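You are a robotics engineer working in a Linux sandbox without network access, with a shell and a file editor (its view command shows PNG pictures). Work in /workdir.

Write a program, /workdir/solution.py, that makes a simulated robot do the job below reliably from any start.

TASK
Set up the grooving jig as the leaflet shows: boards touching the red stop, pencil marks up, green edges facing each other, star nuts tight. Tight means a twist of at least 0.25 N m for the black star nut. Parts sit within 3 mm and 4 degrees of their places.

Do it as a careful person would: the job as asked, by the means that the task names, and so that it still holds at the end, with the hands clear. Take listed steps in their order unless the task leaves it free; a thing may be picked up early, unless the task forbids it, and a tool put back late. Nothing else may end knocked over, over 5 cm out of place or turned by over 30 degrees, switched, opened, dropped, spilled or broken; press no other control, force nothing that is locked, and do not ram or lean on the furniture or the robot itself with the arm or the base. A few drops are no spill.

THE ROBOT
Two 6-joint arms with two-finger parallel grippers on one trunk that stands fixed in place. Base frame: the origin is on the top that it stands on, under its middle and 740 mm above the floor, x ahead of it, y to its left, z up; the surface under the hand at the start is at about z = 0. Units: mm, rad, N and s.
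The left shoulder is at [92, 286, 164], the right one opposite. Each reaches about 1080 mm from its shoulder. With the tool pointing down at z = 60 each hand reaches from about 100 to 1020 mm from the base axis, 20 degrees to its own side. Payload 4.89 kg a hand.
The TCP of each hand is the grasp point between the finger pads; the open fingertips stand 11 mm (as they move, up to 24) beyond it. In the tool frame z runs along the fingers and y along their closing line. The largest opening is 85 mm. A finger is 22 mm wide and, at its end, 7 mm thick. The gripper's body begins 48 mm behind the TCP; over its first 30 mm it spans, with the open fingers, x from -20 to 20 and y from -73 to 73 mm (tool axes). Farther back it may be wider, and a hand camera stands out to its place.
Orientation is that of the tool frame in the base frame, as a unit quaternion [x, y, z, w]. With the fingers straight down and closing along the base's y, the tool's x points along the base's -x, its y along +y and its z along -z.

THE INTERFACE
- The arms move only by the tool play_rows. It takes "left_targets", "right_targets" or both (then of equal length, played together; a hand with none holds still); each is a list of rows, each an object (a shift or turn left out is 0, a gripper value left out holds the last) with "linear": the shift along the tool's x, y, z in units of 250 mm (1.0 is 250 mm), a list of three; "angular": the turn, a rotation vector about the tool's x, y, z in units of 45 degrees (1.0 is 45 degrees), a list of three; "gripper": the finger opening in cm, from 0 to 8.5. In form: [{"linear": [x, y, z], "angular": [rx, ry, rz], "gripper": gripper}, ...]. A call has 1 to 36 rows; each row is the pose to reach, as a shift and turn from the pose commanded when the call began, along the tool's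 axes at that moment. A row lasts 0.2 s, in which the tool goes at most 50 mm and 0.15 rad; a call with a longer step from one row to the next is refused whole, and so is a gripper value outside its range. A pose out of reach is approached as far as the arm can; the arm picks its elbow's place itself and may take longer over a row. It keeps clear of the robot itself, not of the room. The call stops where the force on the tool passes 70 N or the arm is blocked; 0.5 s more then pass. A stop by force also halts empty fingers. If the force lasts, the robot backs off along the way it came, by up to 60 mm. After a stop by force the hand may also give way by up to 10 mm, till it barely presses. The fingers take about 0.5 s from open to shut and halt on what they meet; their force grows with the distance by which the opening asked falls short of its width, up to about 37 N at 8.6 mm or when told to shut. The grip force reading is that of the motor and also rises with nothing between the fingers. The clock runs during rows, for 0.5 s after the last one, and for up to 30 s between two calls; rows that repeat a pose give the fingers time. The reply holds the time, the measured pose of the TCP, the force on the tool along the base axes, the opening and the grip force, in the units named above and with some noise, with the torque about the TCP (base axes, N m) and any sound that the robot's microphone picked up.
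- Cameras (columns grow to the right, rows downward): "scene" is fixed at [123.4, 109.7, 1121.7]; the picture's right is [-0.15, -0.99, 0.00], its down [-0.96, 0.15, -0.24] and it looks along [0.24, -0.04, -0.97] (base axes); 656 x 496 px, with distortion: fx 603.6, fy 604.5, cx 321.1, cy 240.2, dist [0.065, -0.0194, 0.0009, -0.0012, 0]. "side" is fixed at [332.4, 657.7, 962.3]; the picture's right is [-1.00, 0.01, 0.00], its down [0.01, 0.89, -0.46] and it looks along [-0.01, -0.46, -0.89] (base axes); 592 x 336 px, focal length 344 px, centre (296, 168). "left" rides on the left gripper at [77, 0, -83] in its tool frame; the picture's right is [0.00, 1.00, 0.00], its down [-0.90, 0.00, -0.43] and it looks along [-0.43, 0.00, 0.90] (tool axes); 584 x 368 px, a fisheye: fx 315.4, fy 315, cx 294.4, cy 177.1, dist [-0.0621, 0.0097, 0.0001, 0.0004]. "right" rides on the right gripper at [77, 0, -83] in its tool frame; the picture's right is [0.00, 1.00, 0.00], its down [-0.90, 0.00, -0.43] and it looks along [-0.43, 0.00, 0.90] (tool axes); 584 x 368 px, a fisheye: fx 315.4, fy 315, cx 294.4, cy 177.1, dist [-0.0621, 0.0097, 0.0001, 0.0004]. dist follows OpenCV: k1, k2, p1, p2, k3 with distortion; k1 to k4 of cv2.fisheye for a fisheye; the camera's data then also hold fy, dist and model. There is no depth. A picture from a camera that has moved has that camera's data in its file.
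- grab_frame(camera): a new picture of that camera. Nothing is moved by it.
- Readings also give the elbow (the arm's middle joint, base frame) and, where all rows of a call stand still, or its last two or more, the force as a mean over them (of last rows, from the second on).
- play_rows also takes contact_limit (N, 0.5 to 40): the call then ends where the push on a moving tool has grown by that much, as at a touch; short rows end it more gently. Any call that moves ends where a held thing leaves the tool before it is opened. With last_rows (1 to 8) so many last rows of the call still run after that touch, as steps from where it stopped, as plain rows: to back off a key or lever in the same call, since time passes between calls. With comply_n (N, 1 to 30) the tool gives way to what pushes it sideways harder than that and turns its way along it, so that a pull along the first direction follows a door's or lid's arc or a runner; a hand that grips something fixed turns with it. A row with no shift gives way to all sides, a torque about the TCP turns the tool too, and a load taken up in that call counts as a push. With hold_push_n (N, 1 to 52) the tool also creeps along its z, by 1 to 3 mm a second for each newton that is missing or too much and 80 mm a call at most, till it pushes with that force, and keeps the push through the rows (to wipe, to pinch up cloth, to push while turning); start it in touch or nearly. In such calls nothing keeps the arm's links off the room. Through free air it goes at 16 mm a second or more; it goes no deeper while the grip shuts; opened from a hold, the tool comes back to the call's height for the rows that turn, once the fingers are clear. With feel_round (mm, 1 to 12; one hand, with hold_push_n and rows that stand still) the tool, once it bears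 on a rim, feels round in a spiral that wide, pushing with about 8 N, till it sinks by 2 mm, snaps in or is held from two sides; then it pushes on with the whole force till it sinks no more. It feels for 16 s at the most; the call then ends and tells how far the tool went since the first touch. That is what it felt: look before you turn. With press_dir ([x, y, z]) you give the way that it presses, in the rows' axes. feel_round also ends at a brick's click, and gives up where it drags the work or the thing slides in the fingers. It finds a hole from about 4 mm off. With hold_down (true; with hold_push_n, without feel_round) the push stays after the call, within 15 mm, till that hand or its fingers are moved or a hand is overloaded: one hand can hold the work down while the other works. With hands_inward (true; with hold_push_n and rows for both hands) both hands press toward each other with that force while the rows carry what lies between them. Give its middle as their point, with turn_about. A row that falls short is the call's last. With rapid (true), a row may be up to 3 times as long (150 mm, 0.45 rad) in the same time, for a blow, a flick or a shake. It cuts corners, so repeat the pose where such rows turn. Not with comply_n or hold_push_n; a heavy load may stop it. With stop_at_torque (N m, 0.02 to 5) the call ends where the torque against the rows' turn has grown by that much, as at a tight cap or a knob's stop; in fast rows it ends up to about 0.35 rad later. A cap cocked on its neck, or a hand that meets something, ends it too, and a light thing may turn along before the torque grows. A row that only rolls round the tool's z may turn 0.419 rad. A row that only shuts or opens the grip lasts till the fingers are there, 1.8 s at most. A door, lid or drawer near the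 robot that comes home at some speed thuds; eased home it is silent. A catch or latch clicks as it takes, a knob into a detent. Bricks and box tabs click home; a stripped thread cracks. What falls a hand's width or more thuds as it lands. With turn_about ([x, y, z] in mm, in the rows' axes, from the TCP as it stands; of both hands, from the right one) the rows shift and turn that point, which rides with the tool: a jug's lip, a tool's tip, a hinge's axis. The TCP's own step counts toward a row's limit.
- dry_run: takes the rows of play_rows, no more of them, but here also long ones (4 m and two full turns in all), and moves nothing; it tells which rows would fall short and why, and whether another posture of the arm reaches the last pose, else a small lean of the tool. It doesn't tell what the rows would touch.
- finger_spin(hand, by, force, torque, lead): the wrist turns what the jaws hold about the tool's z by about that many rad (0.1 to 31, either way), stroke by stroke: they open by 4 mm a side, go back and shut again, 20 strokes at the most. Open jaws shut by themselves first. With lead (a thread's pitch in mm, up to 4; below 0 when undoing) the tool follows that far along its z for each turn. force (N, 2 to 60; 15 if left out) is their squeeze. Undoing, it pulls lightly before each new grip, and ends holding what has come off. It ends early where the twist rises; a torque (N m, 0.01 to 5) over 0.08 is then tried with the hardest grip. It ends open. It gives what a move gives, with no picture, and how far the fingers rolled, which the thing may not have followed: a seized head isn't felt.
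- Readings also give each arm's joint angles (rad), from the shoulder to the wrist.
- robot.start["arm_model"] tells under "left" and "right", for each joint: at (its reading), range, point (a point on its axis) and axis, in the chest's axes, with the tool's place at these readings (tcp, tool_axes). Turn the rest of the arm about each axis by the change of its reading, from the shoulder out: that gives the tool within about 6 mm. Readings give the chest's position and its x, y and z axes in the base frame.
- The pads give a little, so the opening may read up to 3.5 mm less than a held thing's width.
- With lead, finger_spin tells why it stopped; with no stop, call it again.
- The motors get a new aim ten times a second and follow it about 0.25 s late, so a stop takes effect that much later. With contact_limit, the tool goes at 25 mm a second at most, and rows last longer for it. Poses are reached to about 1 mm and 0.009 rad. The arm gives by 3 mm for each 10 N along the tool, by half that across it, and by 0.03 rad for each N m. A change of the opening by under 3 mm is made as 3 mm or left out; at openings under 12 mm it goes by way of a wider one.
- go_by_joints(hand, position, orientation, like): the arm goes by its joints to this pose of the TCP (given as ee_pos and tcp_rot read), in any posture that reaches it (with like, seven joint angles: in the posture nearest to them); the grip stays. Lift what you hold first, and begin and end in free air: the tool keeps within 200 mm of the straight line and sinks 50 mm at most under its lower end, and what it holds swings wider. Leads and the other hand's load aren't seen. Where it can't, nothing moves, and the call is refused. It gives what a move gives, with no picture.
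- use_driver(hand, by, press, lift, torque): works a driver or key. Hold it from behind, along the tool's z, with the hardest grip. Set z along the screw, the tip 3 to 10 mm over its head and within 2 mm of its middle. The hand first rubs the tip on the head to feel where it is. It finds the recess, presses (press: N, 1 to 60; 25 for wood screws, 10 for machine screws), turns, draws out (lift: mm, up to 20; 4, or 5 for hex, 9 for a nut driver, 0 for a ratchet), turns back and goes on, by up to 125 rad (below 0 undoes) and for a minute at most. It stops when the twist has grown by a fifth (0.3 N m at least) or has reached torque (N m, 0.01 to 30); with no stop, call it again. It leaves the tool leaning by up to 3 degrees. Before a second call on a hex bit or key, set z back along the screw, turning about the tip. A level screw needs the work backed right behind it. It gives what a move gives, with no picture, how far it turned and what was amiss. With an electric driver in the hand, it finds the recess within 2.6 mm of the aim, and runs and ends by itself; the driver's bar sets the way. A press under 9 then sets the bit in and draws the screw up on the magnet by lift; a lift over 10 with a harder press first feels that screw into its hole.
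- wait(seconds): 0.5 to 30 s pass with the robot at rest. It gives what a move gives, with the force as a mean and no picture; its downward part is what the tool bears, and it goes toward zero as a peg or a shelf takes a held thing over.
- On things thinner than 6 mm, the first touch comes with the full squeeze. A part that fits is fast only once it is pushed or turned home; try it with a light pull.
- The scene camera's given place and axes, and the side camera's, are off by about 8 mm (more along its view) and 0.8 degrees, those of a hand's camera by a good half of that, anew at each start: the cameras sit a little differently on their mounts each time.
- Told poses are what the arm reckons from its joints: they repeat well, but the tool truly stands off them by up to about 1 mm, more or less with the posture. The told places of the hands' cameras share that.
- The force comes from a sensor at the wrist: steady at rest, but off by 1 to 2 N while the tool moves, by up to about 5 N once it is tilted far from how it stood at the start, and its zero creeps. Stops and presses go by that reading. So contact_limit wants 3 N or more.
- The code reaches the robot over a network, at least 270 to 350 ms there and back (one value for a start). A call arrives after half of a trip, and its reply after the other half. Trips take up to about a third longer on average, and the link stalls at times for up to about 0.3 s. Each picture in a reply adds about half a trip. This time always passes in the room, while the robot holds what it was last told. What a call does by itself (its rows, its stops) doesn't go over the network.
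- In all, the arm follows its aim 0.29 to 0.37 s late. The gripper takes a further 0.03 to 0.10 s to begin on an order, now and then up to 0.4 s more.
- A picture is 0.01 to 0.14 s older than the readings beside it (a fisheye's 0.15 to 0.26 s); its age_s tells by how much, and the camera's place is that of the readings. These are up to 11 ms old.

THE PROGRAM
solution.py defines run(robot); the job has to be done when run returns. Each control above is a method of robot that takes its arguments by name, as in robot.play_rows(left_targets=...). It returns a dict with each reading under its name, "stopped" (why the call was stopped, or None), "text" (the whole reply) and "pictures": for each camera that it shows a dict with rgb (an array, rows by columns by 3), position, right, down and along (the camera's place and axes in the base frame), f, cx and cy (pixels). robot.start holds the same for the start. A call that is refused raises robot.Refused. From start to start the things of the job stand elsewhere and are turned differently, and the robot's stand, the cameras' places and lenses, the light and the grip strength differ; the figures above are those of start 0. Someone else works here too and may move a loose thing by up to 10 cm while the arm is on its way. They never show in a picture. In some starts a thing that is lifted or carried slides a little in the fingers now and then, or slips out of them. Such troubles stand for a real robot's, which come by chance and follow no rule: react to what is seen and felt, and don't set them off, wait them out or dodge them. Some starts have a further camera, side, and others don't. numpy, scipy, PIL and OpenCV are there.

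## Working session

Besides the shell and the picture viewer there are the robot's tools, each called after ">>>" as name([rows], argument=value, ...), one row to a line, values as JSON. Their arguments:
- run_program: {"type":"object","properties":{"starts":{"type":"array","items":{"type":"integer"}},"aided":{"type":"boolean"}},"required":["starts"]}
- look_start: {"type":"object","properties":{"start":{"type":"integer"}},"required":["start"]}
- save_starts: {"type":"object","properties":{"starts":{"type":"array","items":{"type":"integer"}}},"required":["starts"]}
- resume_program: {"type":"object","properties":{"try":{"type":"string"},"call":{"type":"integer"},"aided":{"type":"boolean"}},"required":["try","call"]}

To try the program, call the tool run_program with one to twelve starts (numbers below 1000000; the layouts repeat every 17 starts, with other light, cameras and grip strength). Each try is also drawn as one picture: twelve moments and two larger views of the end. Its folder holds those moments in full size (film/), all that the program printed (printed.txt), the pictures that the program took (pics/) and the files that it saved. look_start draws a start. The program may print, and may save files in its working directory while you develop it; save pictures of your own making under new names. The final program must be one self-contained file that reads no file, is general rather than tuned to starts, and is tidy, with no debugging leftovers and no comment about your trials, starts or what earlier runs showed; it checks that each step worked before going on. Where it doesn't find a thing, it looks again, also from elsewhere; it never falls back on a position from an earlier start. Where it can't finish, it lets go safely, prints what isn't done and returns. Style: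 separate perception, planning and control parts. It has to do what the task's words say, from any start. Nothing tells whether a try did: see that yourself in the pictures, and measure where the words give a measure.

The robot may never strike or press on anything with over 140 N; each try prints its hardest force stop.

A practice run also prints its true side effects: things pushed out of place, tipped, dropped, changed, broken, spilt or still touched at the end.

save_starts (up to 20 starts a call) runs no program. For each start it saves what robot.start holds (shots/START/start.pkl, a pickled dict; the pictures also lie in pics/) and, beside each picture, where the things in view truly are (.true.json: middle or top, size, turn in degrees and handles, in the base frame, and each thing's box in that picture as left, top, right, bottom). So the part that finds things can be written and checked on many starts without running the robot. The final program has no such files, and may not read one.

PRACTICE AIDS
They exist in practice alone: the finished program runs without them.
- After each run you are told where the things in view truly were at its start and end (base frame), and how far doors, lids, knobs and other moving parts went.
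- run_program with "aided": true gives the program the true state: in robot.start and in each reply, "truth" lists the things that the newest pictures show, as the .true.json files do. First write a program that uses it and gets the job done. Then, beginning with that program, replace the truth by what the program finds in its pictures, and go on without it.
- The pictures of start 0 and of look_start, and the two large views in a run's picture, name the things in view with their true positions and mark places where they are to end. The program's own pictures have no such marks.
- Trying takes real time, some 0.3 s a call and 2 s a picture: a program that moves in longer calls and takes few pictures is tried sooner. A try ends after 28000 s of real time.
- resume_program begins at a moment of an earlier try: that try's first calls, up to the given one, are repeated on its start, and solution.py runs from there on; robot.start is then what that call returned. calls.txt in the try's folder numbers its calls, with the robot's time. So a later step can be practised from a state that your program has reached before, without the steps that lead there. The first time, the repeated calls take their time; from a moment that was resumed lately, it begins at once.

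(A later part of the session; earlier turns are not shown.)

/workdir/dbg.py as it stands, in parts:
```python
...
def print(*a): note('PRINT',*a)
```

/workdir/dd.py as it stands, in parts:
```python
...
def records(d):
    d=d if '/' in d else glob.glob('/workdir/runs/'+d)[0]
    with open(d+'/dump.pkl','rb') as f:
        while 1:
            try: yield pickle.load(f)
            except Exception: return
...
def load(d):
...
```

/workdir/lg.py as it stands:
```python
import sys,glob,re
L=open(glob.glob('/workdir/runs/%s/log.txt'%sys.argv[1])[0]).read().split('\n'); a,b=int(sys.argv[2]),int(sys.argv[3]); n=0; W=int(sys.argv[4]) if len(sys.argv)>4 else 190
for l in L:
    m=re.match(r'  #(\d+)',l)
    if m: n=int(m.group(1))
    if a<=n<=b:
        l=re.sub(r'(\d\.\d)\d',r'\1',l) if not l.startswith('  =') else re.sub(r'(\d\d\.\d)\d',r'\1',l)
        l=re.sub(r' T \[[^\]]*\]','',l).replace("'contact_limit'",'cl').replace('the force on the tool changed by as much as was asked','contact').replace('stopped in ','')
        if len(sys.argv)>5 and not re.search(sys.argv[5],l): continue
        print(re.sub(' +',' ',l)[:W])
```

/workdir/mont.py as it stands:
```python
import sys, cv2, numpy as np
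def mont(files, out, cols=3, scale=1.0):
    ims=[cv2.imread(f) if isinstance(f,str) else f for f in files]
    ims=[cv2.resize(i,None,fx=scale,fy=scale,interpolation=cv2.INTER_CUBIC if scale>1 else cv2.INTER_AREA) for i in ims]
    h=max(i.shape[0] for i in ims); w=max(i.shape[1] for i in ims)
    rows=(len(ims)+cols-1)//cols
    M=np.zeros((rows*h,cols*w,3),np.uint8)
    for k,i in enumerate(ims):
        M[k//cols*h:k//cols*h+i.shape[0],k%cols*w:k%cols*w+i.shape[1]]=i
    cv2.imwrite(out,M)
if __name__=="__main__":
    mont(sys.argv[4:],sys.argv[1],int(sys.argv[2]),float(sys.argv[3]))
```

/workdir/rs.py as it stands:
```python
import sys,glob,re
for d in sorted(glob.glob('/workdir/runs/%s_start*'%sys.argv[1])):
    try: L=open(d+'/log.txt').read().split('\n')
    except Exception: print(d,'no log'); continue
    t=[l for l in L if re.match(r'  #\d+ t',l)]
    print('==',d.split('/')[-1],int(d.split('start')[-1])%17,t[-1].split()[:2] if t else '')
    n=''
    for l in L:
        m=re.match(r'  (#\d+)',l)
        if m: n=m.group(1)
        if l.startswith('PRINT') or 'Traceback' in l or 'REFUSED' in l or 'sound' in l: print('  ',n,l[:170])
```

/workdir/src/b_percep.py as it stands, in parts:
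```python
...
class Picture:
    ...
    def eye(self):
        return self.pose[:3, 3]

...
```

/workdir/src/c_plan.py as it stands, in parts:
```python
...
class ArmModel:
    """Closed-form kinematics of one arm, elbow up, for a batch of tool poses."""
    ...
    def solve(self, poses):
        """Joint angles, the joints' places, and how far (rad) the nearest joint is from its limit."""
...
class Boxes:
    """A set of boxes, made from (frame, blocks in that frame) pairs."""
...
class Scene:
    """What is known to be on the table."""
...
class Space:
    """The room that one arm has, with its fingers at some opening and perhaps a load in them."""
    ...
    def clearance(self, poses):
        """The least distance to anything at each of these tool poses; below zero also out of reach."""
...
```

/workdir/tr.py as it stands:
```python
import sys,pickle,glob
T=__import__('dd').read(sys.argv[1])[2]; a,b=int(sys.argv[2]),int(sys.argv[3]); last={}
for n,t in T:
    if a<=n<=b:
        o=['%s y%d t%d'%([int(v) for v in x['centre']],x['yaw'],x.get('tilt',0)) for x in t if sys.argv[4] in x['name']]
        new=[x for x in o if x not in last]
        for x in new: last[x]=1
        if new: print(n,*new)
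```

```bash
cd /workdir && cat src/b_q_round.py
```

```text
# ---------------------------------------------------------------------------- nuts and washers

def edge_field(rgb, clear):
    """Each edge's direction as a doubled angle, about 1 long on an edge of any contrast."""
    logs = np.log(np.maximum(rgb, 0) + 20)
    logs = cv2.GaussianBlur(logs + 0.7 * (logs - logs.mean(2, keepdims=True)), (0, 0), 0.7)
    across, down = (cv2.Sobel(logs, cv2.CV_32F, dx, 1 - dx) / 8 for dx in (1, 0))
    field = np.stack([(across ** 2 - down ** 2).mean(2), (2 * across * down).mean(2)], -1)
    power = length(field)
    floor = 4 * np.median(power[clear > 0.5]) + 2e-5 if (clear > 0.5).any() else 1.0
    return field * (clear / (cv2.dilate(power, disc(2)) + floor))[..., None]


def hardware_likeness(rgb, clear):
    """Per pixel, from -1 to 1: how much it looks like black plastic, like brass, and like steel."""
    hue = hue_of(rgb)
    grey = np.exp(-0.5 * (length(hue) / 14) ** 2)
    brass = np.clip((hue[..., 1] - 50) / 20, 0, 1) * (hue[..., 0] < 55)
    dark = np.clip((1.25 - rgb.mean(2) / table_brightness(rgb, clear > 0.5)) / 0.5, 0, 1)
    return ((2 * np.stack([grey * dark, brass, grey], -1) - 1) * clear[..., None]).astype(np.float32)


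class Window:
    """A straightened cut-out of a picture round a point, in which many poses can be tried at once."""

    def __init__(self, picture, centre, half):
        self.eye, self.depth = picture.eye, length(centre - picture.eye)
        self.axes = rigid(turn=turn_between(UP, unit(centre - self.eye)))[:3, :3]
        self.cell = self.depth / picture.lens.focal[0]
        self.middle = int(half / self.cell)
        steps = np.arange(-self.middle, self.middle + 1) * self.cell
        pixels = picture.project(centre + np.stack(np.meshgrid(steps, steps), -1) @ self.axes[:, :2].T)
        rgb, clear = sample(picture.rgb, pixels), sample(picture.clear, pixels)
        self.edges, self.materials = edge_field(rgb, clear), hardware_likeness(rgb, clear)
        self.blurred = {}

    def pixels(self, poses, points):
        """Where points, given in a thing's frame, show at each of its poses."""
        local = points @ (self.axes.T @ poses[:, :3, :3]).swapaxes(1, 2) + ((poses[:, :3, 3] - self.eye) @ self.axes)[:, None]
        return self.middle + local[..., :2] * (self.depth / self.cell / local[..., 2:])

    def on_edges(self, poses, points, along, blur):
        """How well each of these edge points lies on an edge that runs its way, within `blur` mm."""
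        if blur not in self.blurred:
            width = max(blur / self.cell, 0.3)
            self.blurred[blur] = cv2.GaussianBlur(self.edges, (0, 0), width) * np.float32(np.hypot(1, width))
        pixels = self.pixels(poses, points)
        run = self.pixels(poses, points + along) - pixels
        field, (dx, dy) = sample(self.blurred[blur], pixels), np.moveaxis(run, -1, 0)
        return (field[..., 0] * (dy ** 2 - dx ** 2) - 2 * field[..., 1] * dx * dy) / (length(run) / self.cell + 1e-6)


class Drum:
    """An upright prism in a thing's frame, round or with six lobes."""

    def __init__(self, radius, top, bottom, count, lobe=0.0):
        self.radius, self.top, self.bottom = radius, top, bottom
        angles = np.arange(count) * 2 * np.pi / count
        self.ring = heading(angles) * (radius + lobe * np.cos(6 * angles))[:, None]
        self.along = (np.roll(self.ring, -1, 0) - np.roll(self.ring, 1, 0)) / 2
        self.outward = unit(np.cross(self.along, UP))

    def hides(self, eyes, points):
        hidden = np.zeros((len(eyes), points.shape[-2]), bool)
        for height in (self.top, (self.top + self.bottom) / 2, self.bottom):
            part = (height - points[..., 2]) / (eyes[:, None, 2] - points[..., 2] + 1e-6)
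            crossing = points[..., :2] + part[..., None] * (eyes[:, None, :2] - points[..., :2])
            hidden |= (part > 1e-3) & ((crossing ** 2).sum(-1) < self.radius ** 2)
        return hidden

    def edges(self, eyes):
        """Points, their steps along the edge, and their weights for each eye; inner edges count less than the outline."""
        faces_eye = eyes @ self.outward.T > (self.ring * self.outward).sum(1)
        for height, end_shows in ((self.top, eyes[:, 2] > self.top), (self.bottom, eyes[:, 2] < self.bottom)):
            yield self.ring + height * UP, self.along, np.array([0, 1, 0.5])[faces_eye + 1 * end_shows[:, None]]
        sideways = np.cross(UP, eyes) @ self.ring.T
        heights = np.linspace(self.top, self.bottom, 9)[1::2, None] * UP
        sides = np.concatenate([self.ring[pick(sideways, 1)][:, None] + heights for pick in (np.argmin, np.argmax)], 1)
        yield sides, (self.top - self.bottom) / 4 * UP, 1.0


STAR, HUB, WASHER_RIM = Drum(18.0, -0.3, -12.5, 48, 1.8), Drum(9.5, -12.8, -24.4, 20), Drum(12.0, 0, -2, 32)
WASHER_HOLE = Drum(4.3, 0, -2, 12)
STAR_SPOTS = np.r_[heading(np.arange(12) * np.pi / 6) * 15 - 6.5 * UP, [(0, 0, -2), (0, 0, -11)]]
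HUB_SPOTS = np.concatenate([heading(np.arange(6) * np.pi / 3) * 7 - depth * UP for depth in (17, 22.5)])
WASHER_SPOTS = heading(np.arange(12) * np.pi / 6) * 9


def eyes_in(window, poses):
    return ((window.eye - poses[:, :3, 3])[:, None] @ poses[:, :3, :3])[:, 0]


def nut_score(window, poses, blur):
    """About 1 where a nut at this pose explains the picture, about 0 where there is none."""
    eyes, outline = eyes_in(window, poses), 0.0
    for drum, other in ((STAR, HUB), (HUB, STAR)):
        for points, along, weights in drum.edges(eyes):
            outline = outline + (weights * ~other.hides(eyes, points) * window.on_edges(poses, points, along, blur)).sum(1)
    plastic = sample(window.materials, window.pixels(poses, STAR_SPOTS))[..., 0]
    plastic = np.where(HUB.hides(eyes, STAR_SPOTS), 0.5, plastic).mean(1)
    brass = (sample(window.materials, window.pixels(poses, HUB_SPOTS))[..., 1] * ~STAR.hides(eyes, HUB_SPOTS)).mean(1)
    return outline / 130 + 0.3 * plastic + 0.3 * brass


def washer_score(window, poses, blur):
    """The same for a washer. Seen nearly edge on it would match any straight edge, so that counts for little."""
    eyes = eyes_in(window, poses)
    outline = window.on_edges(poses, WASHER_HOLE.ring, WASHER_HOLE.along, blur).sum(1)
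    for points, along, weights in WASHER_RIM.edges(eyes):
        outline = outline + (weights * window.on_edges(poses, points, along, blur)).sum(1)
    steel = sample(window.materials, window.pixels(poses, WASHER_SPOTS))[..., 2].mean(1)
    return outline / 100 * np.clip(unit(eyes)[:, 2] / 0.6, 0, 1) + 0.3 * steel


def jitter(chance, poses, shift, turn, pivot):
    """The poses, each shifted along the base's axes and turned about its own axes through `pivot`, at random."""
    moved = poses.copy()
    moved[:, :3, :3] = poses[:, :3, :3] @ Rotation.from_rotvec(chance.normal(0, turn, (len(poses), 3))).as_matrix()
    moved[:, :3, 3] += (poses[:, :3, :3] - moved[:, :3, :3]) @ pivot + chance.normal(0, shift, (len(poses), 3))
    return moved


CLIMB_STAGES = [(100, 2.0, 2.0, 0.16), (40, 1.2, 1.2, 0.1), (12, 0.7, 0.7, 0.06), (4, 0.4, 0.35, 0.03), (1, 0.2, 0.15, 0.012)]


def climb(kind, pictures, seeds, doubt):
    """Lets the best seed poses climb the kind's score, less their `doubt`, by random steps that get finer.

    Returns the best pose and its score."""
    windows = [Window(picture, (seeds[:, :3] @ np.r_[kind.middle, 1]).mean(0), 48) for picture in pictures]
    measure = nut_score if kind is NUT else washer_score

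    def score(poses, blur):
        return np.mean([measure(window, poses, blur) for window in windows], 0) - doubt(poses)

    chance, poses = np.random.default_rng(0), seeds
    for kept, blur, shift, turn in CLIMB_STAGES:
        poses = poses[np.argsort(-score(poses, blur))[:kept]]
        count = max(400 // len(poses), 8)
        for _ in range(3):
            tries = jitter(chance, np.repeat(poses, count, 0), shift, turn, kind.middle).reshape(len(poses), count, 4, 4)
            tries[:, 0] = poses
            scores = score(tries.reshape(-1, 4, 4), blur).reshape(len(poses), count)
            poses = tries[np.arange(len(poses)), scores.argmax(1)]
    return poses[0], scores.max()


def fit_round(kind, pictures, near):
    """The pose of the nut or washer that lies within some 10 mm of `near`, in any position, and how well it shows."""
    chance = np.random.default_rng(0)
    tilts = np.r_[abs(chance.normal(0, 12, 1200)), chance.uniform(20, 60, 1600), chance.uniform(60, 180, 1200)]
    tilts = np.radians(tilts if kind is NUT else tilts[:1500])
    ways, spins = chance.uniform(0, 2 * np.pi, (2, len(tilts)))
    seeds = np.tile(np.eye(4), (len(tilts), 1, 1))
    seeds[:, :3, :3] = Rotation.from_euler("ZYZ", np.c_[ways, tilts, spins]).as_matrix()
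    seeds[:, :3, 3] = near + chance.normal(0, 4.5, (len(seeds), 3)) - seeds[:, :3, :3] @ kind.middle
    return climb(kind, pictures, seeds, lambda poses: 3 * np.minimum(1 - abs(poses[:, 2, 2]), 0.01))


def refit_round(kind, pictures, guess, axes, spreads):
    """The same near a known pose; `spreads` tell how far it may shift along and lean toward the given axes."""
    chance, count = np.random.default_rng(0), 1500
    middle, spreads = carry(guess, kind.middle), np.array(spreads, float)
    seeds = np.tile(guess, (count, 1, 1))
    leans = np.cross(guess[:3, 2], chance.normal(0, spreads[3:], (count, 3)) @ axes.T)
    spins = chance.uniform(0, np.pi / 3, (count, 1)) * guess[:3, 2]
    seeds[:, :3, :3] = (Rotation.from_rotvec(leans) * Rotation.from_rotvec(spins)).as_matrix() @ guess[:3, :3]
    seeds[:, :3, 3] = middle + chance.normal(0, spreads[:3], (count, 3)) @ axes.T - seeds[:, :3, :3] @ kind.middle

    def doubt(poses):
        off = np.c_[(poses[:, :3] @ np.r_[kind.middle, 1] - middle) @ axes, (poses[:, :3, 2] - guess[:3, 2]) @ axes]
        return 0.03 * (np.sqrt(1 + (2 * off / spreads) ** 2) - 1).sum(1)

    pose, score = climb(kind, pictures, seeds, doubt)
    return leant(shifted(guess, pose[:3, 3] - guess[:3, 3]), pose[:3, 2]), score


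def ring_scores(mosaic, inner, outer, material):
    """At each cell: how well a round thing of this material, its rim between the two radii, shows there."""
    reach = np.arange(-int(outer / mosaic.cell) - 1, int(outer / mosaic.cell) + 2) * mosaic.cell
    down, across = np.meshgrid(reach, reach, indexing="ij")
    radius, angle = np.hypot(down, across), np.arctan2(down, across)
    band = np.clip(np.minimum(radius - inner, outer - radius) / mosaic.cell + 0.5, 0, 1) * mosaic.cell / (np.pi * (inner + outer))
    face = (radius < inner) & (radius > 5)

    def measure(rgb, seen):
        field = edge_field(rgb, cv2.erode(seen.astype(np.float32), disc(3)))
        rim = sum(cv2.filter2D(field[..., k], -1, band * wave(2 * angle)) for k, wave in enumerate((np.cos, np.sin)))
        return rim + 0.4 * cv2.filter2D(hardware_likeness(rgb, seen)[..., material], -1, face / face.sum())

    return mosaic.blend(measure)


def find_round(kind, pictures, count, height, **region):
    """Up to `count` nuts or washers near `height`: (pose, how well it shows) pairs."""
    mosaic = Mosaic(pictures, height, cell=2 if kind is NUT else 1.5, **region)
    scores = ring_scores(mosaic, 14, 23, 0) if kind is NUT else ring_scores(mosaic, 10, 14, 2)
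    found = []
    for cell in mosaic.peaks(scores, 0.2, lambda cell: length(mosaic.points - mosaic.points[cell]) < 0.8 * kind.width, count):
        spot = mosaic.points[cell]
        rim = spot + heading(np.arange(5.0)) * kind.width / 2
        views = [picture for picture in pictures if picture.sees(rim).sum() > 3 and unit(picture.eye - spot)[2] > 0.55]
        if views:
            found.append(fit_round(kind, sorted(views, key=lambda picture: length(picture.eye - spot))[:3], spot))
    return found


# ---------------------------------------------------------------------------- any part

LEAST_SCORES = {WASHER: 0.68, NUT: 0.68}
LEAST_SHARE = 0.6


def shows(kind, score, lenience=0.0):
    return score > LEAST_SCORES.get(kind, LEAST_SHARE) - lenience


def find_parts(kind, pictures, count, height, **region):
    """The poses of the parts of this kind that show near `height`, the clearest first."""
    found = (find_round if kind.discs else find_flat)(kind, pictures, count, height, **region)
    return [pose for pose, score in sorted(found, key=lambda fit: -fit[1]) if shows(kind, score)]


def measure_lying(kind, pictures, guess):
    """The pose of a part near `guess`, from close views of it, or None if it isn't there."""
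    pose, score = fit_round(kind, pictures, carry(guess, kind.middle)) if kind.discs else fit_lying(kind, pictures, guess)
    if kind.discs and tilt_of(pose) < (0.06 if kind is NUT else 0.1):
        pose = leant(pose, UP)
    return right_way_round(kind, pictures, pose) if shows(kind, score) else None


def measure_again(kind, picture, guess):
    """The pose of a part that was measured a moment ago, or None if it isn't there any more."""
    if kind.discs:
        pose, score = refit_round(kind, [picture], guess, np.eye(3), (2, 2, 0.5, 0.01, 0.01, 0.01))
    else:
        pose, score = fit_flat(kind, [picture], guess, (3, 3, 1e-3, 1e-5, 1e-5, 0.02), (8, 4, 2.5, 2.5))
    return pose if shows(kind, score, 0.12) else None


def measure_held(kind, picture, guess):
    """The pose of the part between the fingers, or None if it doesn't show."""
    if kind.discs:
        pose, score = refit_round(kind, [picture], guess, picture.tool[:3, :3], (2.5, 0.4, 1.5, 0.15, 0.02, 0.15))
    else:
        pose, score = fit_held_flat(kind, picture, guess)
    return pose if shows(kind, score, 0.15) else None


def measure_placed(kind, picture, guess, covers):
    """The pose of a flat part in the jig, under the parts in `covers`, or None if it doesn't show."""
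    pose, share = fit_flat(kind, [picture], guess, (3, 3, 1, 0.003, 0.01, 0.01), (5, 2.5, 2.5), covers, kind is STRIP)
    if share < 0.7:
        starts = [guess @ level(x=slide) for slide in (range(-112, 113, 16) if kind is BOARD else (0,))]
        spreads = (8, 6, 1, 0.003, 0.01, 0.04) if kind is BOARD else (8, 6, 6, 0.02, 0.05, 0.04)
        fits = [fit_flat(kind, [picture], start, spreads, (16, 8, 4, 2.5), covers) for start in starts]
        pose, share = max(fits + [(pose, share + 0.1)], key=lambda fit: fit[1])
    return pose if shows(kind, share, 0.15) else None


def measure_on_stud(kind, pictures, place):
    """The pose of the washer or nut at this place or somewhat above, or None if it doesn't show."""
    pose, score = refit_round(kind, pictures, shifted(place, 2 * UP), np.eye(3), (2, 2, 8, 0.1, 0.1, 0.1))
    return pose if shows(kind, score, 0.1) else None
```

>>> run_program(starts=[84,81,5], aided=true)

```text
start 84: the program ran to its end; ended at 501 s after 178 calls; force stops 0; side effects: none; picture: runs/013_start84/film.png
truly, at the start (base frame, mm): penciled maple board middle [288.0, 234.0, 8.0], turned -4.0 degrees; walnut fence strip middle [327.0, 415.0, 8.0], turned -167.0 degrees; green-edged guide rail middle [262.0, -318.0, 6.0], turned 84.0 degrees; penciled maple board middle [394.0, 323.0, 8.0], turned -1.0 degrees; walnut fence strip middle [268.0, -244.0, 8.0], turned -2.0 degrees; green-edged guide rail middle [502.0, -486.0, 6.0], turned 30.0 degrees; wide washer middle [498.0, 36.0, 18.0], turned -91.0 degrees; wide washer middle [497.0, -8.0, 18.0], turned -91.0 degrees; wide washer middle [496.0, -52.0, 18.0], turned -91.0 degrees; wide washer middle [495.0, -96.0, 18.0], turned -91.0 degrees; black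 star nut middle [455.0, 123.0, 13.0], turned -60.0 degrees; black star nut middle [502.0, 226.0, 13.0], turned -137.0 degrees; black star nut middle [178.0, -352.0, 13.0], turned 32.0 degrees; black star nut middle [516.0, -205.0, 22.0], turned -66.0 degrees; grooving jig leaflet middle [665.0, -46.0, 133.0], turned -92.0 degrees; hardware board middle [496.0, -30.0, 9.0], turned -91.0 degrees
truly, at the end (base frame, mm): penciled maple board middle [288.0, 234.0, 8.0], turned -4.0 degrees; walnut fence strip middle [327.0, 415.0, 8.0], turned -167.0 degrees; green-edged guide rail middle [262.0, -318.0, 6.0], turned 84.0 degrees; penciled maple board middle [394.0, 323.0, 8.0], turned -1.0 degrees; walnut fence strip middle [268.0, -244.0, 8.0], turned -2.0 degrees; green-edged guide rail middle [502.0, -486.0, 6.0], turned 30.0 degrees; wide washer middle [498.0, 36.0, 18.0], turned -91.0 degrees; wide washer middle [497.0, -8.0, 18.0], turned -91.0 degrees; wide washer middle [496.0, -52.0, 18.0], turned -91.0 degrees; wide washer middle [495.0, -96.0, 18.0], turned -91.0 degrees; black star nut middle [455.0, 123.0, 13.0], turned -60.0 degrees; black star nut middle [502.0, 226.0, 13.0], turned -137.0 degrees; black star nut middle [178.0, -352.0, 13.0], turned 32.0 degrees; black star nut middle [516.0, -205.0, 22.0], turned -66.0 degrees; lattice parts board middle [335.0, 905.0, 10.0], turned -90.0 degrees

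start 81: the program ran to its end; ended at 1721 s after 763 calls; force stops 0; side effects: none; picture: runs/013_start81/film.png
truly, at the start (base frame, mm): penciled maple board middle [342.0, 366.0, 8.0], turned 0.0 degrees; walnut fence strip middle [271.0, 601.0, 8.0], turned -17.0 degrees; green-edged guide rail middle [325.0, -220.0, 6.0], turned 90.0 degrees; penciled maple board middle [379.0, 453.0, 8.0], turned -178.0 degrees; walnut fence strip middle [248.0, -151.0, 8.0], turned -9.0 degrees; green-edged guide rail middle [209.0, -311.0, 6.0], turned 93.0 degrees; wide washer middle [509.0, 107.0, 18.0], turned -89.0 degrees; wide washer middle [510.0, 63.0, 18.0], turned -89.0 degrees; wide washer middle [510.0, 19.0, 18.0], turned -89.0 degrees; wide washer middle [511.0, -25.0, 18.0], turned -89.0 degrees; black star nut middle [456.0, 275.0, 13.0], turned -162.0 degrees; black star nut middle [509.0, 155.0, 22.0], turned -89.0 degrees; black star nut middle [500.0, -214.0, 13.0], turned 84.0 degrees; black star nut middle [411.0, -318.0, 13.0], turned 83.0 degrees; grooving jig leaflet middle [650.0, 15.0, 133.0], turned -90.0 degrees; hardware board middle [510.0, 41.0, 9.0], turned -89.0 degrees
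truly, at the end (base frame, mm): penciled maple board middle [304.0, 80.0, 26.0], turned -90.0 degrees; walnut fence strip middle [401.0, 80.0, 26.0], turned -90.0 degrees; green-edged guide rail middle [330.0, 143.0, 40.0], turned 90.0 degrees; penciled maple board middle [356.0, 80.0, 26.0], turned -90.0 degrees; walnut fence strip middle [259.0, 81.0, 26.0], turned -90.0 degrees; green-edged guide rail middle [330.0, 18.0, 40.0], turned -90.0 degrees; wide washer middle [258.0, 143.0, 47.0], turned -98.0 degrees; wide washer middle [452.0, 77.0, 1.0], turned -115.0 degrees; wide washer middle [401.0, 142.0, 47.0], turned -94.0 degrees; wide washer middle [471.0, -20.0, 10.0], turned 10.0 degrees; black star nut middle [470.0, 273.0, 13.0], turned -160.0 degrees; black star nut middle [504.0, 145.0, 22.0], turned -93.0 degrees; black star nut middle [500.0, -214.0, 13.0], turned 84.0 degrees; black star nut middle [411.0, -318.0, 13.0], turned 83.0 degrees; pointed walnut brace middle [387.0, 927.0, 15.0], turned 0.0 degrees

start 5: the program ran to its end; ended at 1776 s after 764 calls; force stops 0; side effects: none; picture: runs/013_start5/film.png
truly, at the start (base frame, mm): penciled maple board middle [280.0, 132.0, 8.0], turned -5.0 degrees; walnut fence strip middle [416.0, 362.0, 8.0], turned 0.0 degrees; green-edged guide rail middle [351.0, -429.0, 6.0], turned 92.0 degrees; penciled maple board middle [400.0, 216.0, 8.0], turned 0.0 degrees; walnut fence strip middle [335.0, -356.0, 8.0], turned 1.0 degrees; green-edged guide rail middle [340.0, -493.0, 6.0], turned 90.0 degrees; wide washer middle [495.0, -54.0, 18.0], turned -90.0 degrees; wide washer middle [495.0, -98.0, 18.0], turned -90.0 degrees; wide washer middle [495.0, -142.0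, 18.0], turned -90.0 degrees; wide washer middle [495.0, -186.0, 18.0], turned -90.0 degrees; black star nut middle [510.0, 58.0, 22.0], turned 1.0 degrees; black star nut middle [542.0, -105.0, 13.0], turned 171.0 degrees; black star nut middle [519.0, -421.0, 13.0], turned 63.0 degrees; black star nut middle [202.0, -440.0, 13.0], turned 89.0 degrees; grooving jig leaflet middle [679.0, -120.0, 133.0], turned -90.0 degrees; hardware board middle [495.0, -120.0, 9.0], turned -90.0 degrees
truly, at the end (base frame, mm):
```

```bash
cd /workdir && python3 rs.py 013; grep NOWAY runs/013_start84/log.txt | head -3
```

```text
== 013_start5 5 ['#764', 't1775.4']
   #50 PRINT board 1: INJECTED drop
   #180 PRINT fence strip 1: INJECTED drop
   #305 PRINT guide rail 1: INJECTED drop
   #420 PRINT washer 2: INJECTED drop
   #453 PRINT washer 2: the fingers did not get hold of the washer
   #549 PRINT washer 4: the fingers did not get hold of the washer
   #570 PRINT washer 4: the fingers can't get at the washer
   #603 PRINT washer 4: the fingers did not get hold of the washer
   #637 PRINT washer 4: the fingers can't get at the washer
   #666 PRINT washer 4: the fingers did not get hold of the washer
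   #691 PRINT washer 4: the fingers can't get at the washer
   #716 PRINT washer 4: the fingers can't get at the washer
   #737 PRINT washer 4: the fingers can't get at the washer
   #762 PRINT washer 4: the fingers can't get at the washer
   #764 PRINT Not done: washer 4, star nut 1, star nut 2, star nut 3, star nut 4, the last check
   #764 PRINT cpu 175 s, 294 MB
== 013_start81 13 ['#763', 't1721.1']
   #75 PRINT board 2: INJECTED drop
   #151 PRINT fence strip 1: a board lies beside its place
   #207 PRINT fence strip 1: INJECTED drop
   #323 PRINT guide rail 2: INJECTED drop
   #397 PRINT washer 1: the fingers did not get hold of the washer
   #458 PRINT washer 2: INJECTED drop
   #513 PRINT washer 3: INJECTED drop
   #545 PRINT washer 3: the fingers did not get hold of the washer
   #574 PRINT washer 3: the arm did not get there
   #595 PRINT washer 3: the fingers can't get at the washer
   #627 PRINT washer 3: the fingers did not get hold of the washer
   #659 PRINT washer 3: the fingers did not get hold of the washer
   #688 PRINT washer 3: the fingers did not get hold of the washer
   #720 PRINT washer 3: the fingers did not get hold of the washer
   #761 PRINT washer 3: the fingers did not get hold of the washer
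   #763 PRINT Not done: washer 3, washer 4, star nut 1, star nut 2, star nut 3, star nut 4, the last check
   #763 PRINT cpu 202 s, 293 MB
== 013_start84 16 ['#178', 't501.2']
   #42 PRINT board 1: there is no free way for the arm
   #60 PRINT board 1: there is no free way for the arm
   #78 PRINT board 1: there is no free way for the arm
   #92 PRINT board 1: there is no free way for the arm
   #110 PRINT board 1: there is no free way for the arm
   #128 PRINT board 1: there is no free way for the arm
   #142 PRINT board 1: there is no free way for the arm
   #160 PRINT board 1: there is no free way for the arm
   #178 PRINT board 1: there is no free way for the arm
   #178 PRINT Not done: board 1, board 2, fence strip 1, fence strip 2, guide rail 1, guide rail 2, washer 1, washer 2, washer 3, washer 4, star nut 1, star nut 2, star nut 3, st
   #178 PRINT cpu 119 s, 294 MB
NOWAY right <287.68 234.09 148.05 y-44.94 t179.97> <287.98 234.33 127.80 y-3.90 t180.00>
NOWAY right <300.30 -720.10 397.90 y134.20 t179.89> <287.99 234.28 127.80 y-3.81 t180.00>
NOWAY right <296.90 -719.20 401.00 y133.99 t179.59> <287.87 234.23 127.80 y-3.88 t180.00>
```

```bash
cd /workdir && cat > t_noway.py <<'E'
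import sys
from dd import *
import pickle
st=pickle.load(open(glob.glob('shots/*/start.pkl')[0],'rb'))
for r in records(sys.argv[1]):
    if r[0]=='noway':
        _,n,side,aim,goal,hg,gap,grip,things,balls=r
        arm=S.ArmModel(st['arm_model'][side],st['chest position'])
        obs=S.Boxes([(np.eye(4),S.Scene.TABLE)]+things)
        for g in (hg,gap):
            sp=S.Space(arm,obs,balls,g)
            print(n,side,g,sp.clearance([aim,goal]),arm.solve(np.array([aim,goal]))[2])
        print(arm.solve(np.array([aim,goal]))[0])
        break
E
python3 t_noway.py 013_start84; python3 lg.py 013_start84 36 43 220; sed -n 286,294p src/c_plan.py
```

```text
42 right 85.1 [18.51 -3.39] [1.16 1.02]
42 right 64 [18.51  3.22] [1.16 1.02]
[[ 1.04  0.53  1.41  1.94  1.57 -1.32]
 [ 1.04  0.55  1.44  1.98  1.57 -2.03]]
 #36 look right pic14 <327.8 10.2 165.0 y90.1 t179.8>
 #37 t82.0 r 4r <327.5 -40.4 95.1 y90.0 t180.0> F [0.5 0.1 0.7] gap 85.1 0.1 
 #38 look right pic15 <327.5 -40.4 95.1 y90.0 t180.0>
 = calibrate (pic10, pic11, pic12, pic13, pic14, pic15), <328.0 -20.0 18.0 y88.0 t0.00> -> (<329.8 -20.3 18.1 y90.0 t0.00>, 0.81) 0.3s
 = fit_lying board, (pic1, pic2, pic3, pic4, pic5, pic10, pic11), <393.0 322.0 16.0 y-2.00 t0.00> -> (<393.0 323.0 16.0 y-0.55 t0.00>, 1.00) 0.1s
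 = fit_lying board, (pic1, pic2, pic3, pic4, pic5, pic6, pic10, pic11), <288.0 235.0 16.0 y-6.00 t0.00> -> (<287.6 234.0 16.0 y-3.83 t0.00>, 1.00) 0.1s
 = find_flat board, (pic0, pic1, pic2, pic3, pic4, pic5, pic6, pic7, pic8, pic9), 4, 16 -> ((<393.0 323.0 16.0 y179.4 t0.00>, 1.00), (<287.6 234.0 16.0 y176.1 t0.00>, 1.00)) 0.5s
 = fit_lying fence strip, (pic1, pic2, pic3, pic4, pic10), <327.0 415.0 16.0 y14.0 t0.00> -> (<326.3 414.6 16.0 y13.4 t0.00>, 0.97) 0.1s
 = fit_lying fence strip, (pic0, pic1, pic3, pic4, pic5, pic8, pic10, pic11), <267.0 -242.0 16.0 y-2.00 t0.00> -> (<267.7 -243.4 16.0 y-1.72 t0.00>, 0.98) 0.1s
 = find_flat fence strip, (pic0, pic1, pic2, pic3, pic4, pic5, pic6, pic7, pic8, pic9), 4, 16 -> ((<326.3 414.6 16.0 y13.4 t0.00>, 0.97), (<267.7 -243.4 16.0 y-1.72 t0.00>, 0.98)) 0.5s
 = fit_lying guide rail, (pic0, pic1, pic3, pic4, pic5, pic10, pic11), <260.6 -313.9 12.0 y-6.00 t0.00> -> (<262.1 -316.9 12.0 y-5.88 t0.00>, 0.98) 0.1s
 = fit_lying guide rail, (pic0, pic1, pic3, pic4, pic5, pic10, pic11), <261.3 -308.0 12.0 y174.0 t0.00> -> (<262.7 -310.8 12.0 y174.1 t0.00>, 0.82) 0.1s
 = fit_lying guide rail, (pic0, pic1, pic3, pic4, pic5, pic10, pic11), <498.4 -477.5 12.0 y-58.0 t0.00> -> (<502.1 -484.1 12.0 y-59.7 t0.00>, 0.94) 0.1s
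 = fit_lying guide rail, (pic0, pic1, pic3, pic4, pic5, pic10, pic11), <503.5 -474.4 12.0 y122.0 t0.00> -> (<507.3 -481.0 12.0 y120.2 t0.00>, 0.82) 0.1s
 = find_flat guide rail, (pic0, pic1, pic2, pic3, pic4, pic5, pic6, pic7, pic8, pic9), 4, 12 -> ((<262.1 -316.9 12.0 y-5.88 t0.00>, 0.98), (<502.1 -484.1 12.0 y-59.7 t0.00>, 0.94)) 0.7s
 = fit_lying hardware board, (pic1, pic2, pic3, pic4, pic5, pic6, pic7, pic8, pic9, pic10), <495.0 -29.0 9.00 y-90.0 t0.00> -> (<495.7 -30.2 9.00 y-91.2 t0.00>, 0.93) 0.1s
 = find_flat hardware board, (pic0, pic1, pic2, pic3, pic4, pic5, pic6, pic7, pic8, pic9), 1, 9 -> ((<495.7 -30.2 9.00 y-91.2 t0.00>, 0.93)) 0.5s
 = find_round star nut, (pic0, pic1, pic2, pic3, pic4, pic5, pic6, pic7, pic8, pic9), 10, 18 -> ((<498.9 224.4 29.1 y43.7 t9.94>, 1.24), (<515.8 -204.9 31.8 y-65.2 t1.35>, 1.04), (<176.5 -351.6 23.6 y92.2 t6.37>, 0.96), 
 = find_round washer, (pic0, pic1, pic2, pic3, pic4, pic5, pic6, pic7, pic8, pic9), 10, 19 -> ((<497.3 35.5 19.2 y-24.6 t2.09>, 0.93), (<494.8 -96.2 19.0 y45.2 t2.62>, 0.82), (<495.4 -52.3 19.4 y-134.1 t2.56>, 0.86), (<4
STOCK board(393 323 16 y179 t0) board(288 234 16 y176 t0) strip(268 -243 16 y-2 t0) strip(326 415 16 y13 t0) rail(262 -317 12 y-6 t0) rail(502 -484 12 y-60 t0) board(496 -30 9 y-91 t0) r nut(499 224 29 y44 t10) r nut(516
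> examine board<287.6 234.0 16.0 y176.1 t0.0>
 #39 t99.9 r 25r <287.3 234.3 147.5 y-90.1 t179.5> F [ 0.7 -0.8 0.6] gap 85.1 0.1 
 #40 look right pic16 <287.3 234.3 147.5 y-90.1 t179.5>
 #41 t102.3 r 5r <287.8 234.1 148.2 y-44.7 t179.8> F [-0.3 -0.1 0.6] gap 85.1 0.1 
 #42 look right pic17 <287.8 234.1 148.2 y-44.7 t179.8>
 = fit_lying board, (pic16, pic17), <287.6 234.0 16.0 y176.1 t0.00> -> (<287.9 234.3 16.0 y176.1 t0.00>, 0.96) 0.0s
 = measure_lying board, (pic16, pic17), <287.6 234.0 16.0 y176.1 t0.00> -> <287.9 234.3 16.0 y176.1 t0.00> 0.0s
> take Grip(right board<287.9 234.3 16.0 y176.1 t0.0> hold<0.0 0.0 11.0 y180.0 t180.0> o64)
NOWAY right <287.6 234.0 148.0 y-44.9 t179.9> <287.9 234.3 127.8 y-3.9 t180.0>
! Setback in take there is no free way for the arm
PRINT board 1: there is no free way for the arm
> recover 
 #43 t108.5 r 23r <259.3 -419.9 370.6 y179.8 t154.5> F [ 0.4 -1.2 -1.4] gap 85.1 0.1 
        if ends[1] < 0:
            return None
        needed = min(self.MARGIN, ends.min() - 1)
        for stops in self.detours(self.arm.split(start), self.arm.split(goal)):
            way = [self.arm.join(stop) for stop in stops] + [goal]
            if self.clearance(way).min() >= needed and self.along([start] + way) >= needed:
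                return way
        return None
```

```bash
cd /workdir && python3 lg.py 013_start81 385 398 200 '#|take|measure' | cut -c1-200; python3 tr.py 013_start81 370 763 washer | head -40
```

```text
 #385 t840.8 r 21r <300.7 -719.6 402.3 y134.3 t179.7> F [-0.1 0.2 0.2] gap 84.8 0.0 
 #386 t845.4 l 18r <510.4 107.8 97.5 y-143.7 t179.5> F [0.4 1.1 0.5] gap 85.1 0.0 
 #387 look left pic140 <510.4 107.8 97.5 y-143.7 t179.5>
 #388 t849.7 l 14r <509.9 107.7 97.7 y-53.7 t179.8> F [0.5 0.5 0.9] gap 85.1 0.1 
 #389 look left pic141 <509.9 107.7 97.7 y-53.7 t179.8>
 = measure_lying washer, (pic140, pic141), <509.3 106.9 19.2 y36.2 t2.86> -> <509.3 106.6 19.8 y7.07 t0.00> 0.2s
> take Grip(left washer<509.3 106.6 19.8 y7.0 t0.0> hold<0.0 0.0 25.2 y-120.0 t180.0> o30)
 #390 t853.5 l 10r <509.2 106.6 119.5 y-113.1 t179.8> F [0.5 0.7 0. ] gap 30.0 0.1 
 #391 look left pic142 <509.2 106.6 119.5 y-113.1 t179.8>
 = measure_again washer, pic142, <509.3 106.6 19.8 y7.07 t0.00> -> <509.2 106.9 19.7 y7.07 t0.10> 0.1s
 #392 t856.0 l 4r <509.1 106.6 73.2 y-113.1 t179.8> F [0.7 0.5 1. ] gap 30.0 0.1 
 #393 look left pic143 <509.1 106.6 73.2 y-113.1 t179.8>
 = measure_again washer, pic143, <509.2 106.9 19.7 y7.07 t0.10> -> <509.2 106.8 19.7 y7.07 t0.16> 0.1s
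 #394 t861.5 l 19r {cl: 4.0} <509.1 106.4 40.4 y-113.1 t179.8> F [0.4 0.4 1.2] gap 30.0 0.1 STOP row 19 (left hand): contact; the commanded pose now lies on the row's line, as far along as t
 #395 t862.9 l 2r <509.4 106.3 41.3 y-113.1 t179.8> F [0.5 0.3 0.7] gap 30.0 0.1 
 #396 t864.4 l 2r <509.5 106.1 43.4 y-113.1 t180.0> F [0.3 0.7 5.9] gap 14.0 0.5 
 #397 t866.6 l 2r <509.5 106.1 43.4 y-113.1 t179.8> F [0.7 0.2 0.5] gap 30.0 0.2 
! Setback in take the fingers did not get hold of the washer
 #398 t868.8 l 6r <508.7 106.6 128.0 y-113.1 t179.8> F [0.5 0.8 0.1] gap 30.0 0.1 
370 [509, 107, 18] y-89 t0 [510, 63, 18] y-89 t0 [510, 19, 18] y-89 t0 [511, -25, 18] y-89 t0
396 [510, 107, 18] y-90 t0
428 [509, 107, 19] y-100 t0 [508, 63, 18] y-91 t0 [508, 18, 18] y-91 t0 [507, -25, 18] y-91 t0
429 [509, 107, 93] y-100 t0 [507, 63, 18] y-91 t0 [507, 19, 18] y-91 t0
431 [258, 143, 78] y-99 t2
433 [258, 142, 60] y-99 t0
435 [257, 143, 60] y-99 t0
437 [258, 142, 54] y-99 t0
439 [258, 143, 47] y-98 t0
454 [507, 62, 18] y-98 t2
455 [508, 62, 93] y-98 t2
457 [451, 83, 1] y-105 t0
484 [507, 18, 18] y-91 t0
485 [507, 18, 93] y-91 t0
486 [507, 18, 92] y-91 t0
487 [401, 142, 76] y-94 t0
489 [401, 142, 59] y-94 t0
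491 [401, 142, 52] y-94 t0
492 [401, 142, 51] y-94 t0
493 [401, 142, 47] y-94 t0
510 [507, -25, 92] y-91 t0
512 [498, 2, 10] y3 t180
545 [499, 2, 10] y3 t180
573 [489, -4, 10] y2 t180
574 [487, -4, 10] y1 t180
658 [493, -6, 10] y2 t180
687 [452, 77, 1] y-115 t0
720 [494, -6, 10] y2 t180
748 [476, -17, 10] y2 t180
749 [475, -17, 10] y2 t180
760 [472, -20, 10] y10 t178
761 [471, -20, 10] y10 t180
```

```bash
cd /workdir && python3 lg.py 013_start81 535 546 200 '#|take|measure' | cut -c1-200;  python3 lg.py 013_start81 618 628 200 '#|take|measure' | cut -c1-200
```

```text
 #535 look right pic198 <498.4 1.3 88.0 y-139.4 t179.7>
 #536 t1167.0 r 14r <498.7 2.2 89.6 y-49.2 t179.7> F [ 0. -0.1 0.3] gap 84.8 0.1 
 #537 look right pic199 <498.7 2.2 89.6 y-49.2 t179.7>
 = measure_lying washer, (pic198, pic199), <498.7 2.47 10.5 y125.3 t0.35> -> <498.7 2.27 11.7 y143.2 t0.00> 0.2s
> take Grip(right washer<498.7 2.2 11.7 y143.2 t0.0> hold<0.0 0.0 25.2 y-60.0 t180.0> o30)
 #538 t1175.0 r 31r <499.1 2.7 111.5 y83.1 t179.8> F [ 0.2 -0.4 -0.3] gap 30.5 0.1 
 #539 look right pic200 <499.1 2.7 111.5 y83.1 t179.8>
 = measure_again washer, pic200, <498.7 2.27 11.7 y143.2 t0.00> -> <498.3 2.19 11.8 y143.2 t0.04> 0.1s
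 #540 t1177.4 r 4r <497.7 2.1 65.2 y83.1 t179.7> F [-0.2 0. 1. ] gap 30.5 0.1 
 #541 look right pic201 <497.7 2.1 65.2 y83.1 t179.7>
 = measure_again washer, pic201, <498.3 2.19 11.8 y143.2 t0.04> -> <498.5 1.95 11.7 y143.2 t0.07> 0.1s
 #542 t1183.0 r 19r {cl: 4.0} <498.3 1.8 32.6 y83.1 t179.8> F [-0.2 -0.1 1.4] gap 30.5 0.0 STOP row 19 (right hand): contact; the commanded pose now lies on the row's line, as far along as 
 #543 t1184.3 r 2r <498.4 1.8 33.6 y83.1 t179.7> F [-0.3 -0.3 0.2] gap 30.5 0.0 
 #544 t1185.9 r 2r <498.4 2.0 35.3 y83.1 t179.7> F [-1.4 -0.6 5.1] gap 14.3 0.1 
 #545 t1187.9 r 2r <498.3 2.0 35.3 y83.1 t179.7> F [-0.5 -0.1 0.5] gap 30.5 0.0 
! Setback in take the fingers did not get hold of the washer
 #546 t1190.1 r 6r <498.4 2.1 127.7 y83.1 t179.7> F [ 0. -0.1 -0.4] gap 30.5 0.0 
 #618 t1380.3 r 14r <487.4 -3.7 89.0 y-134.9 t179.8> F [-0.2 -0.3 0.1] gap 85.1 0.1 
 #619 look right pic232 <487.4 -3.7 89.0 y-134.9 t179.8>
 = measure_lying washer, (pic231, pic232), <487.3 -3.78 9.92 y57.3 t0.29> -> <487.2 -3.84 12.0 y-123.9 t0.00> 0.2s
> take Grip(right washer<487.2 -3.8 12.0 y-123.9 t0.0> hold<0.0 0.0 25.2 y-150.0 t180.0> o30)
 #620 t1386.2 r 20r <487.4 -3.8 111.1 y86.0 t180.0> F [-0.3 -0.2 -0.2] gap 30.5 0.1 
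 #621 look right pic233 <487.4 -3.8 111.1 y86.0 t180.0>
 = measure_again washer, pic233, <487.2 -3.84 12.0 y-123.9 t0.00> -> <487.0 -3.84 12.1 y-123.9 t0.13> 0.1s
 #622 t1388.6 r 4r <486.8 -3.8 65.4 y86.0 t180.0> F [-0.2 -0.3 0.5] gap 30.5 0.0 
 #623 look right pic234 <486.8 -3.8 65.4 y86.0 t180.0>
 = measure_again washer, pic234, <487.0 -3.84 12.1 y-123.9 t0.13> -> <487.0 -3.86 12.1 y-123.9 t0.31> 0.1s
 #624 t1394.0 r 19r {cl: 4.0} <486.9 -4.1 32.4 y86.0 t180.0> F [-0.1 -0.4 0.9] gap 30.5 0.0 STOP row 19 (right hand): contact; the commanded pose now lies on the row's line, as far along as 
 #625 t1395.4 r 2r <487.0 -4.0 33.5 y86.0 t180.0> F [-0.1 -0.3 0.3] gap 30.5 0.0 
 #626 t1397.0 r 2r <486.8 -3.7 35.3 y86.0 t179.5> F [-1.1 -0.4 4.6] gap 14.3 0.0 
 #627 t1399.0 r 2r <486.8 -3.7 35.4 y86.0 t179.5> F [-0.3 -0.3 0. ] gap 30.5 0.0 
! Setback in take the fingers did not get hold of the washer
 #628 t1401.2 r 6r <487.1 -4.2 127.7 y86.0 t179.5> F [ 0.1 0. -0.4] gap 30.5 0.1 
```

```bash
cd /workdir && python3 lg.py 013_start81 420 430 200 '#|take|measure' | cut -c1-170; grep -h "gap 2[0-9]" runs/013_start5/log.txt | awk '{print $(NF-1), $NF}' | sort | uniq -c | sort -rn | head -8
```

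```text
 #420 look left pic153 <511.2 107.4 98.6 y157.4 t179.7>
 #421 t940.4 l 14r <509.5 106.4 98.0 y-112.3 t179.6> F [0.6 0.4 0.6] gap 85.1 0.1 
 #422 look left pic154 <509.5 106.4 98.0 y-112.3 t179.6>
 = measure_lying washer, (pic153, pic154), <509.9 107.0 18.9 y167.2 t0.61> -> <510.1 106.5 19.5 y89.6 t0.00> 0.2s
> take Grip(left washer<510.1 106.5 19.5 y89.6 t0.0> hold<0.0 0.0 19.2 y60.0 t180.0> o30)
 #423 t945.1 l 15r <510.5 107.0 112.6 y149.7 t179.5> F [-0.2 -0.2 0. ] gap 30.5 0.0 
 #424 look left pic155 <510.5 107.0 112.6 y149.7 t179.5>
 = measure_again washer, pic155, <510.1 106.5 19.5 y89.6 t0.00> -> <510.3 106.3 19.4 y89.6 t0.14> 0.1s
 #425 t947.5 l 4r <509.5 106.5 67.0 y149.7 t179.6> F [0.3 0.6 0.9] gap 30.5 0.0 
 #426 look left pic156 <509.5 106.5 67.0 y149.7 t179.6>
 = measure_again washer, pic156, <510.3 106.3 19.4 y89.6 t0.14> -> <510.2 106.3 19.4 y89.6 t0.22> 0.1s
 #427 t950.9 l 9r {cl: 4.0} <510.6 105.9 38.4 y149.7 t179.7> F [0.5 0.7 1.2] gap 30.5 0.0 
 #428 t953.1 l 2r <510.6 106.0 38.4 y149.8 t179.7> F [0.4 0.8 0.9] gap 22.4 40.8 
 #429 t955.1 l 5r <510.5 106.4 112.5 y149.8 t179.7> F [0.4 0.4 0.2] gap 22.4 40.6 
 #430 look left pic157 <510.5 106.4 112.5 y149.8 t179.7>
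< take left
      5 22.3 40.2
      4 28.1 0.0
      3 29.5 0.1
      2 29.5 0.0
      2 28.3 0.0
      2 25.9 0.0
      2 23.6 33.6
      2 22.3 40.1
```

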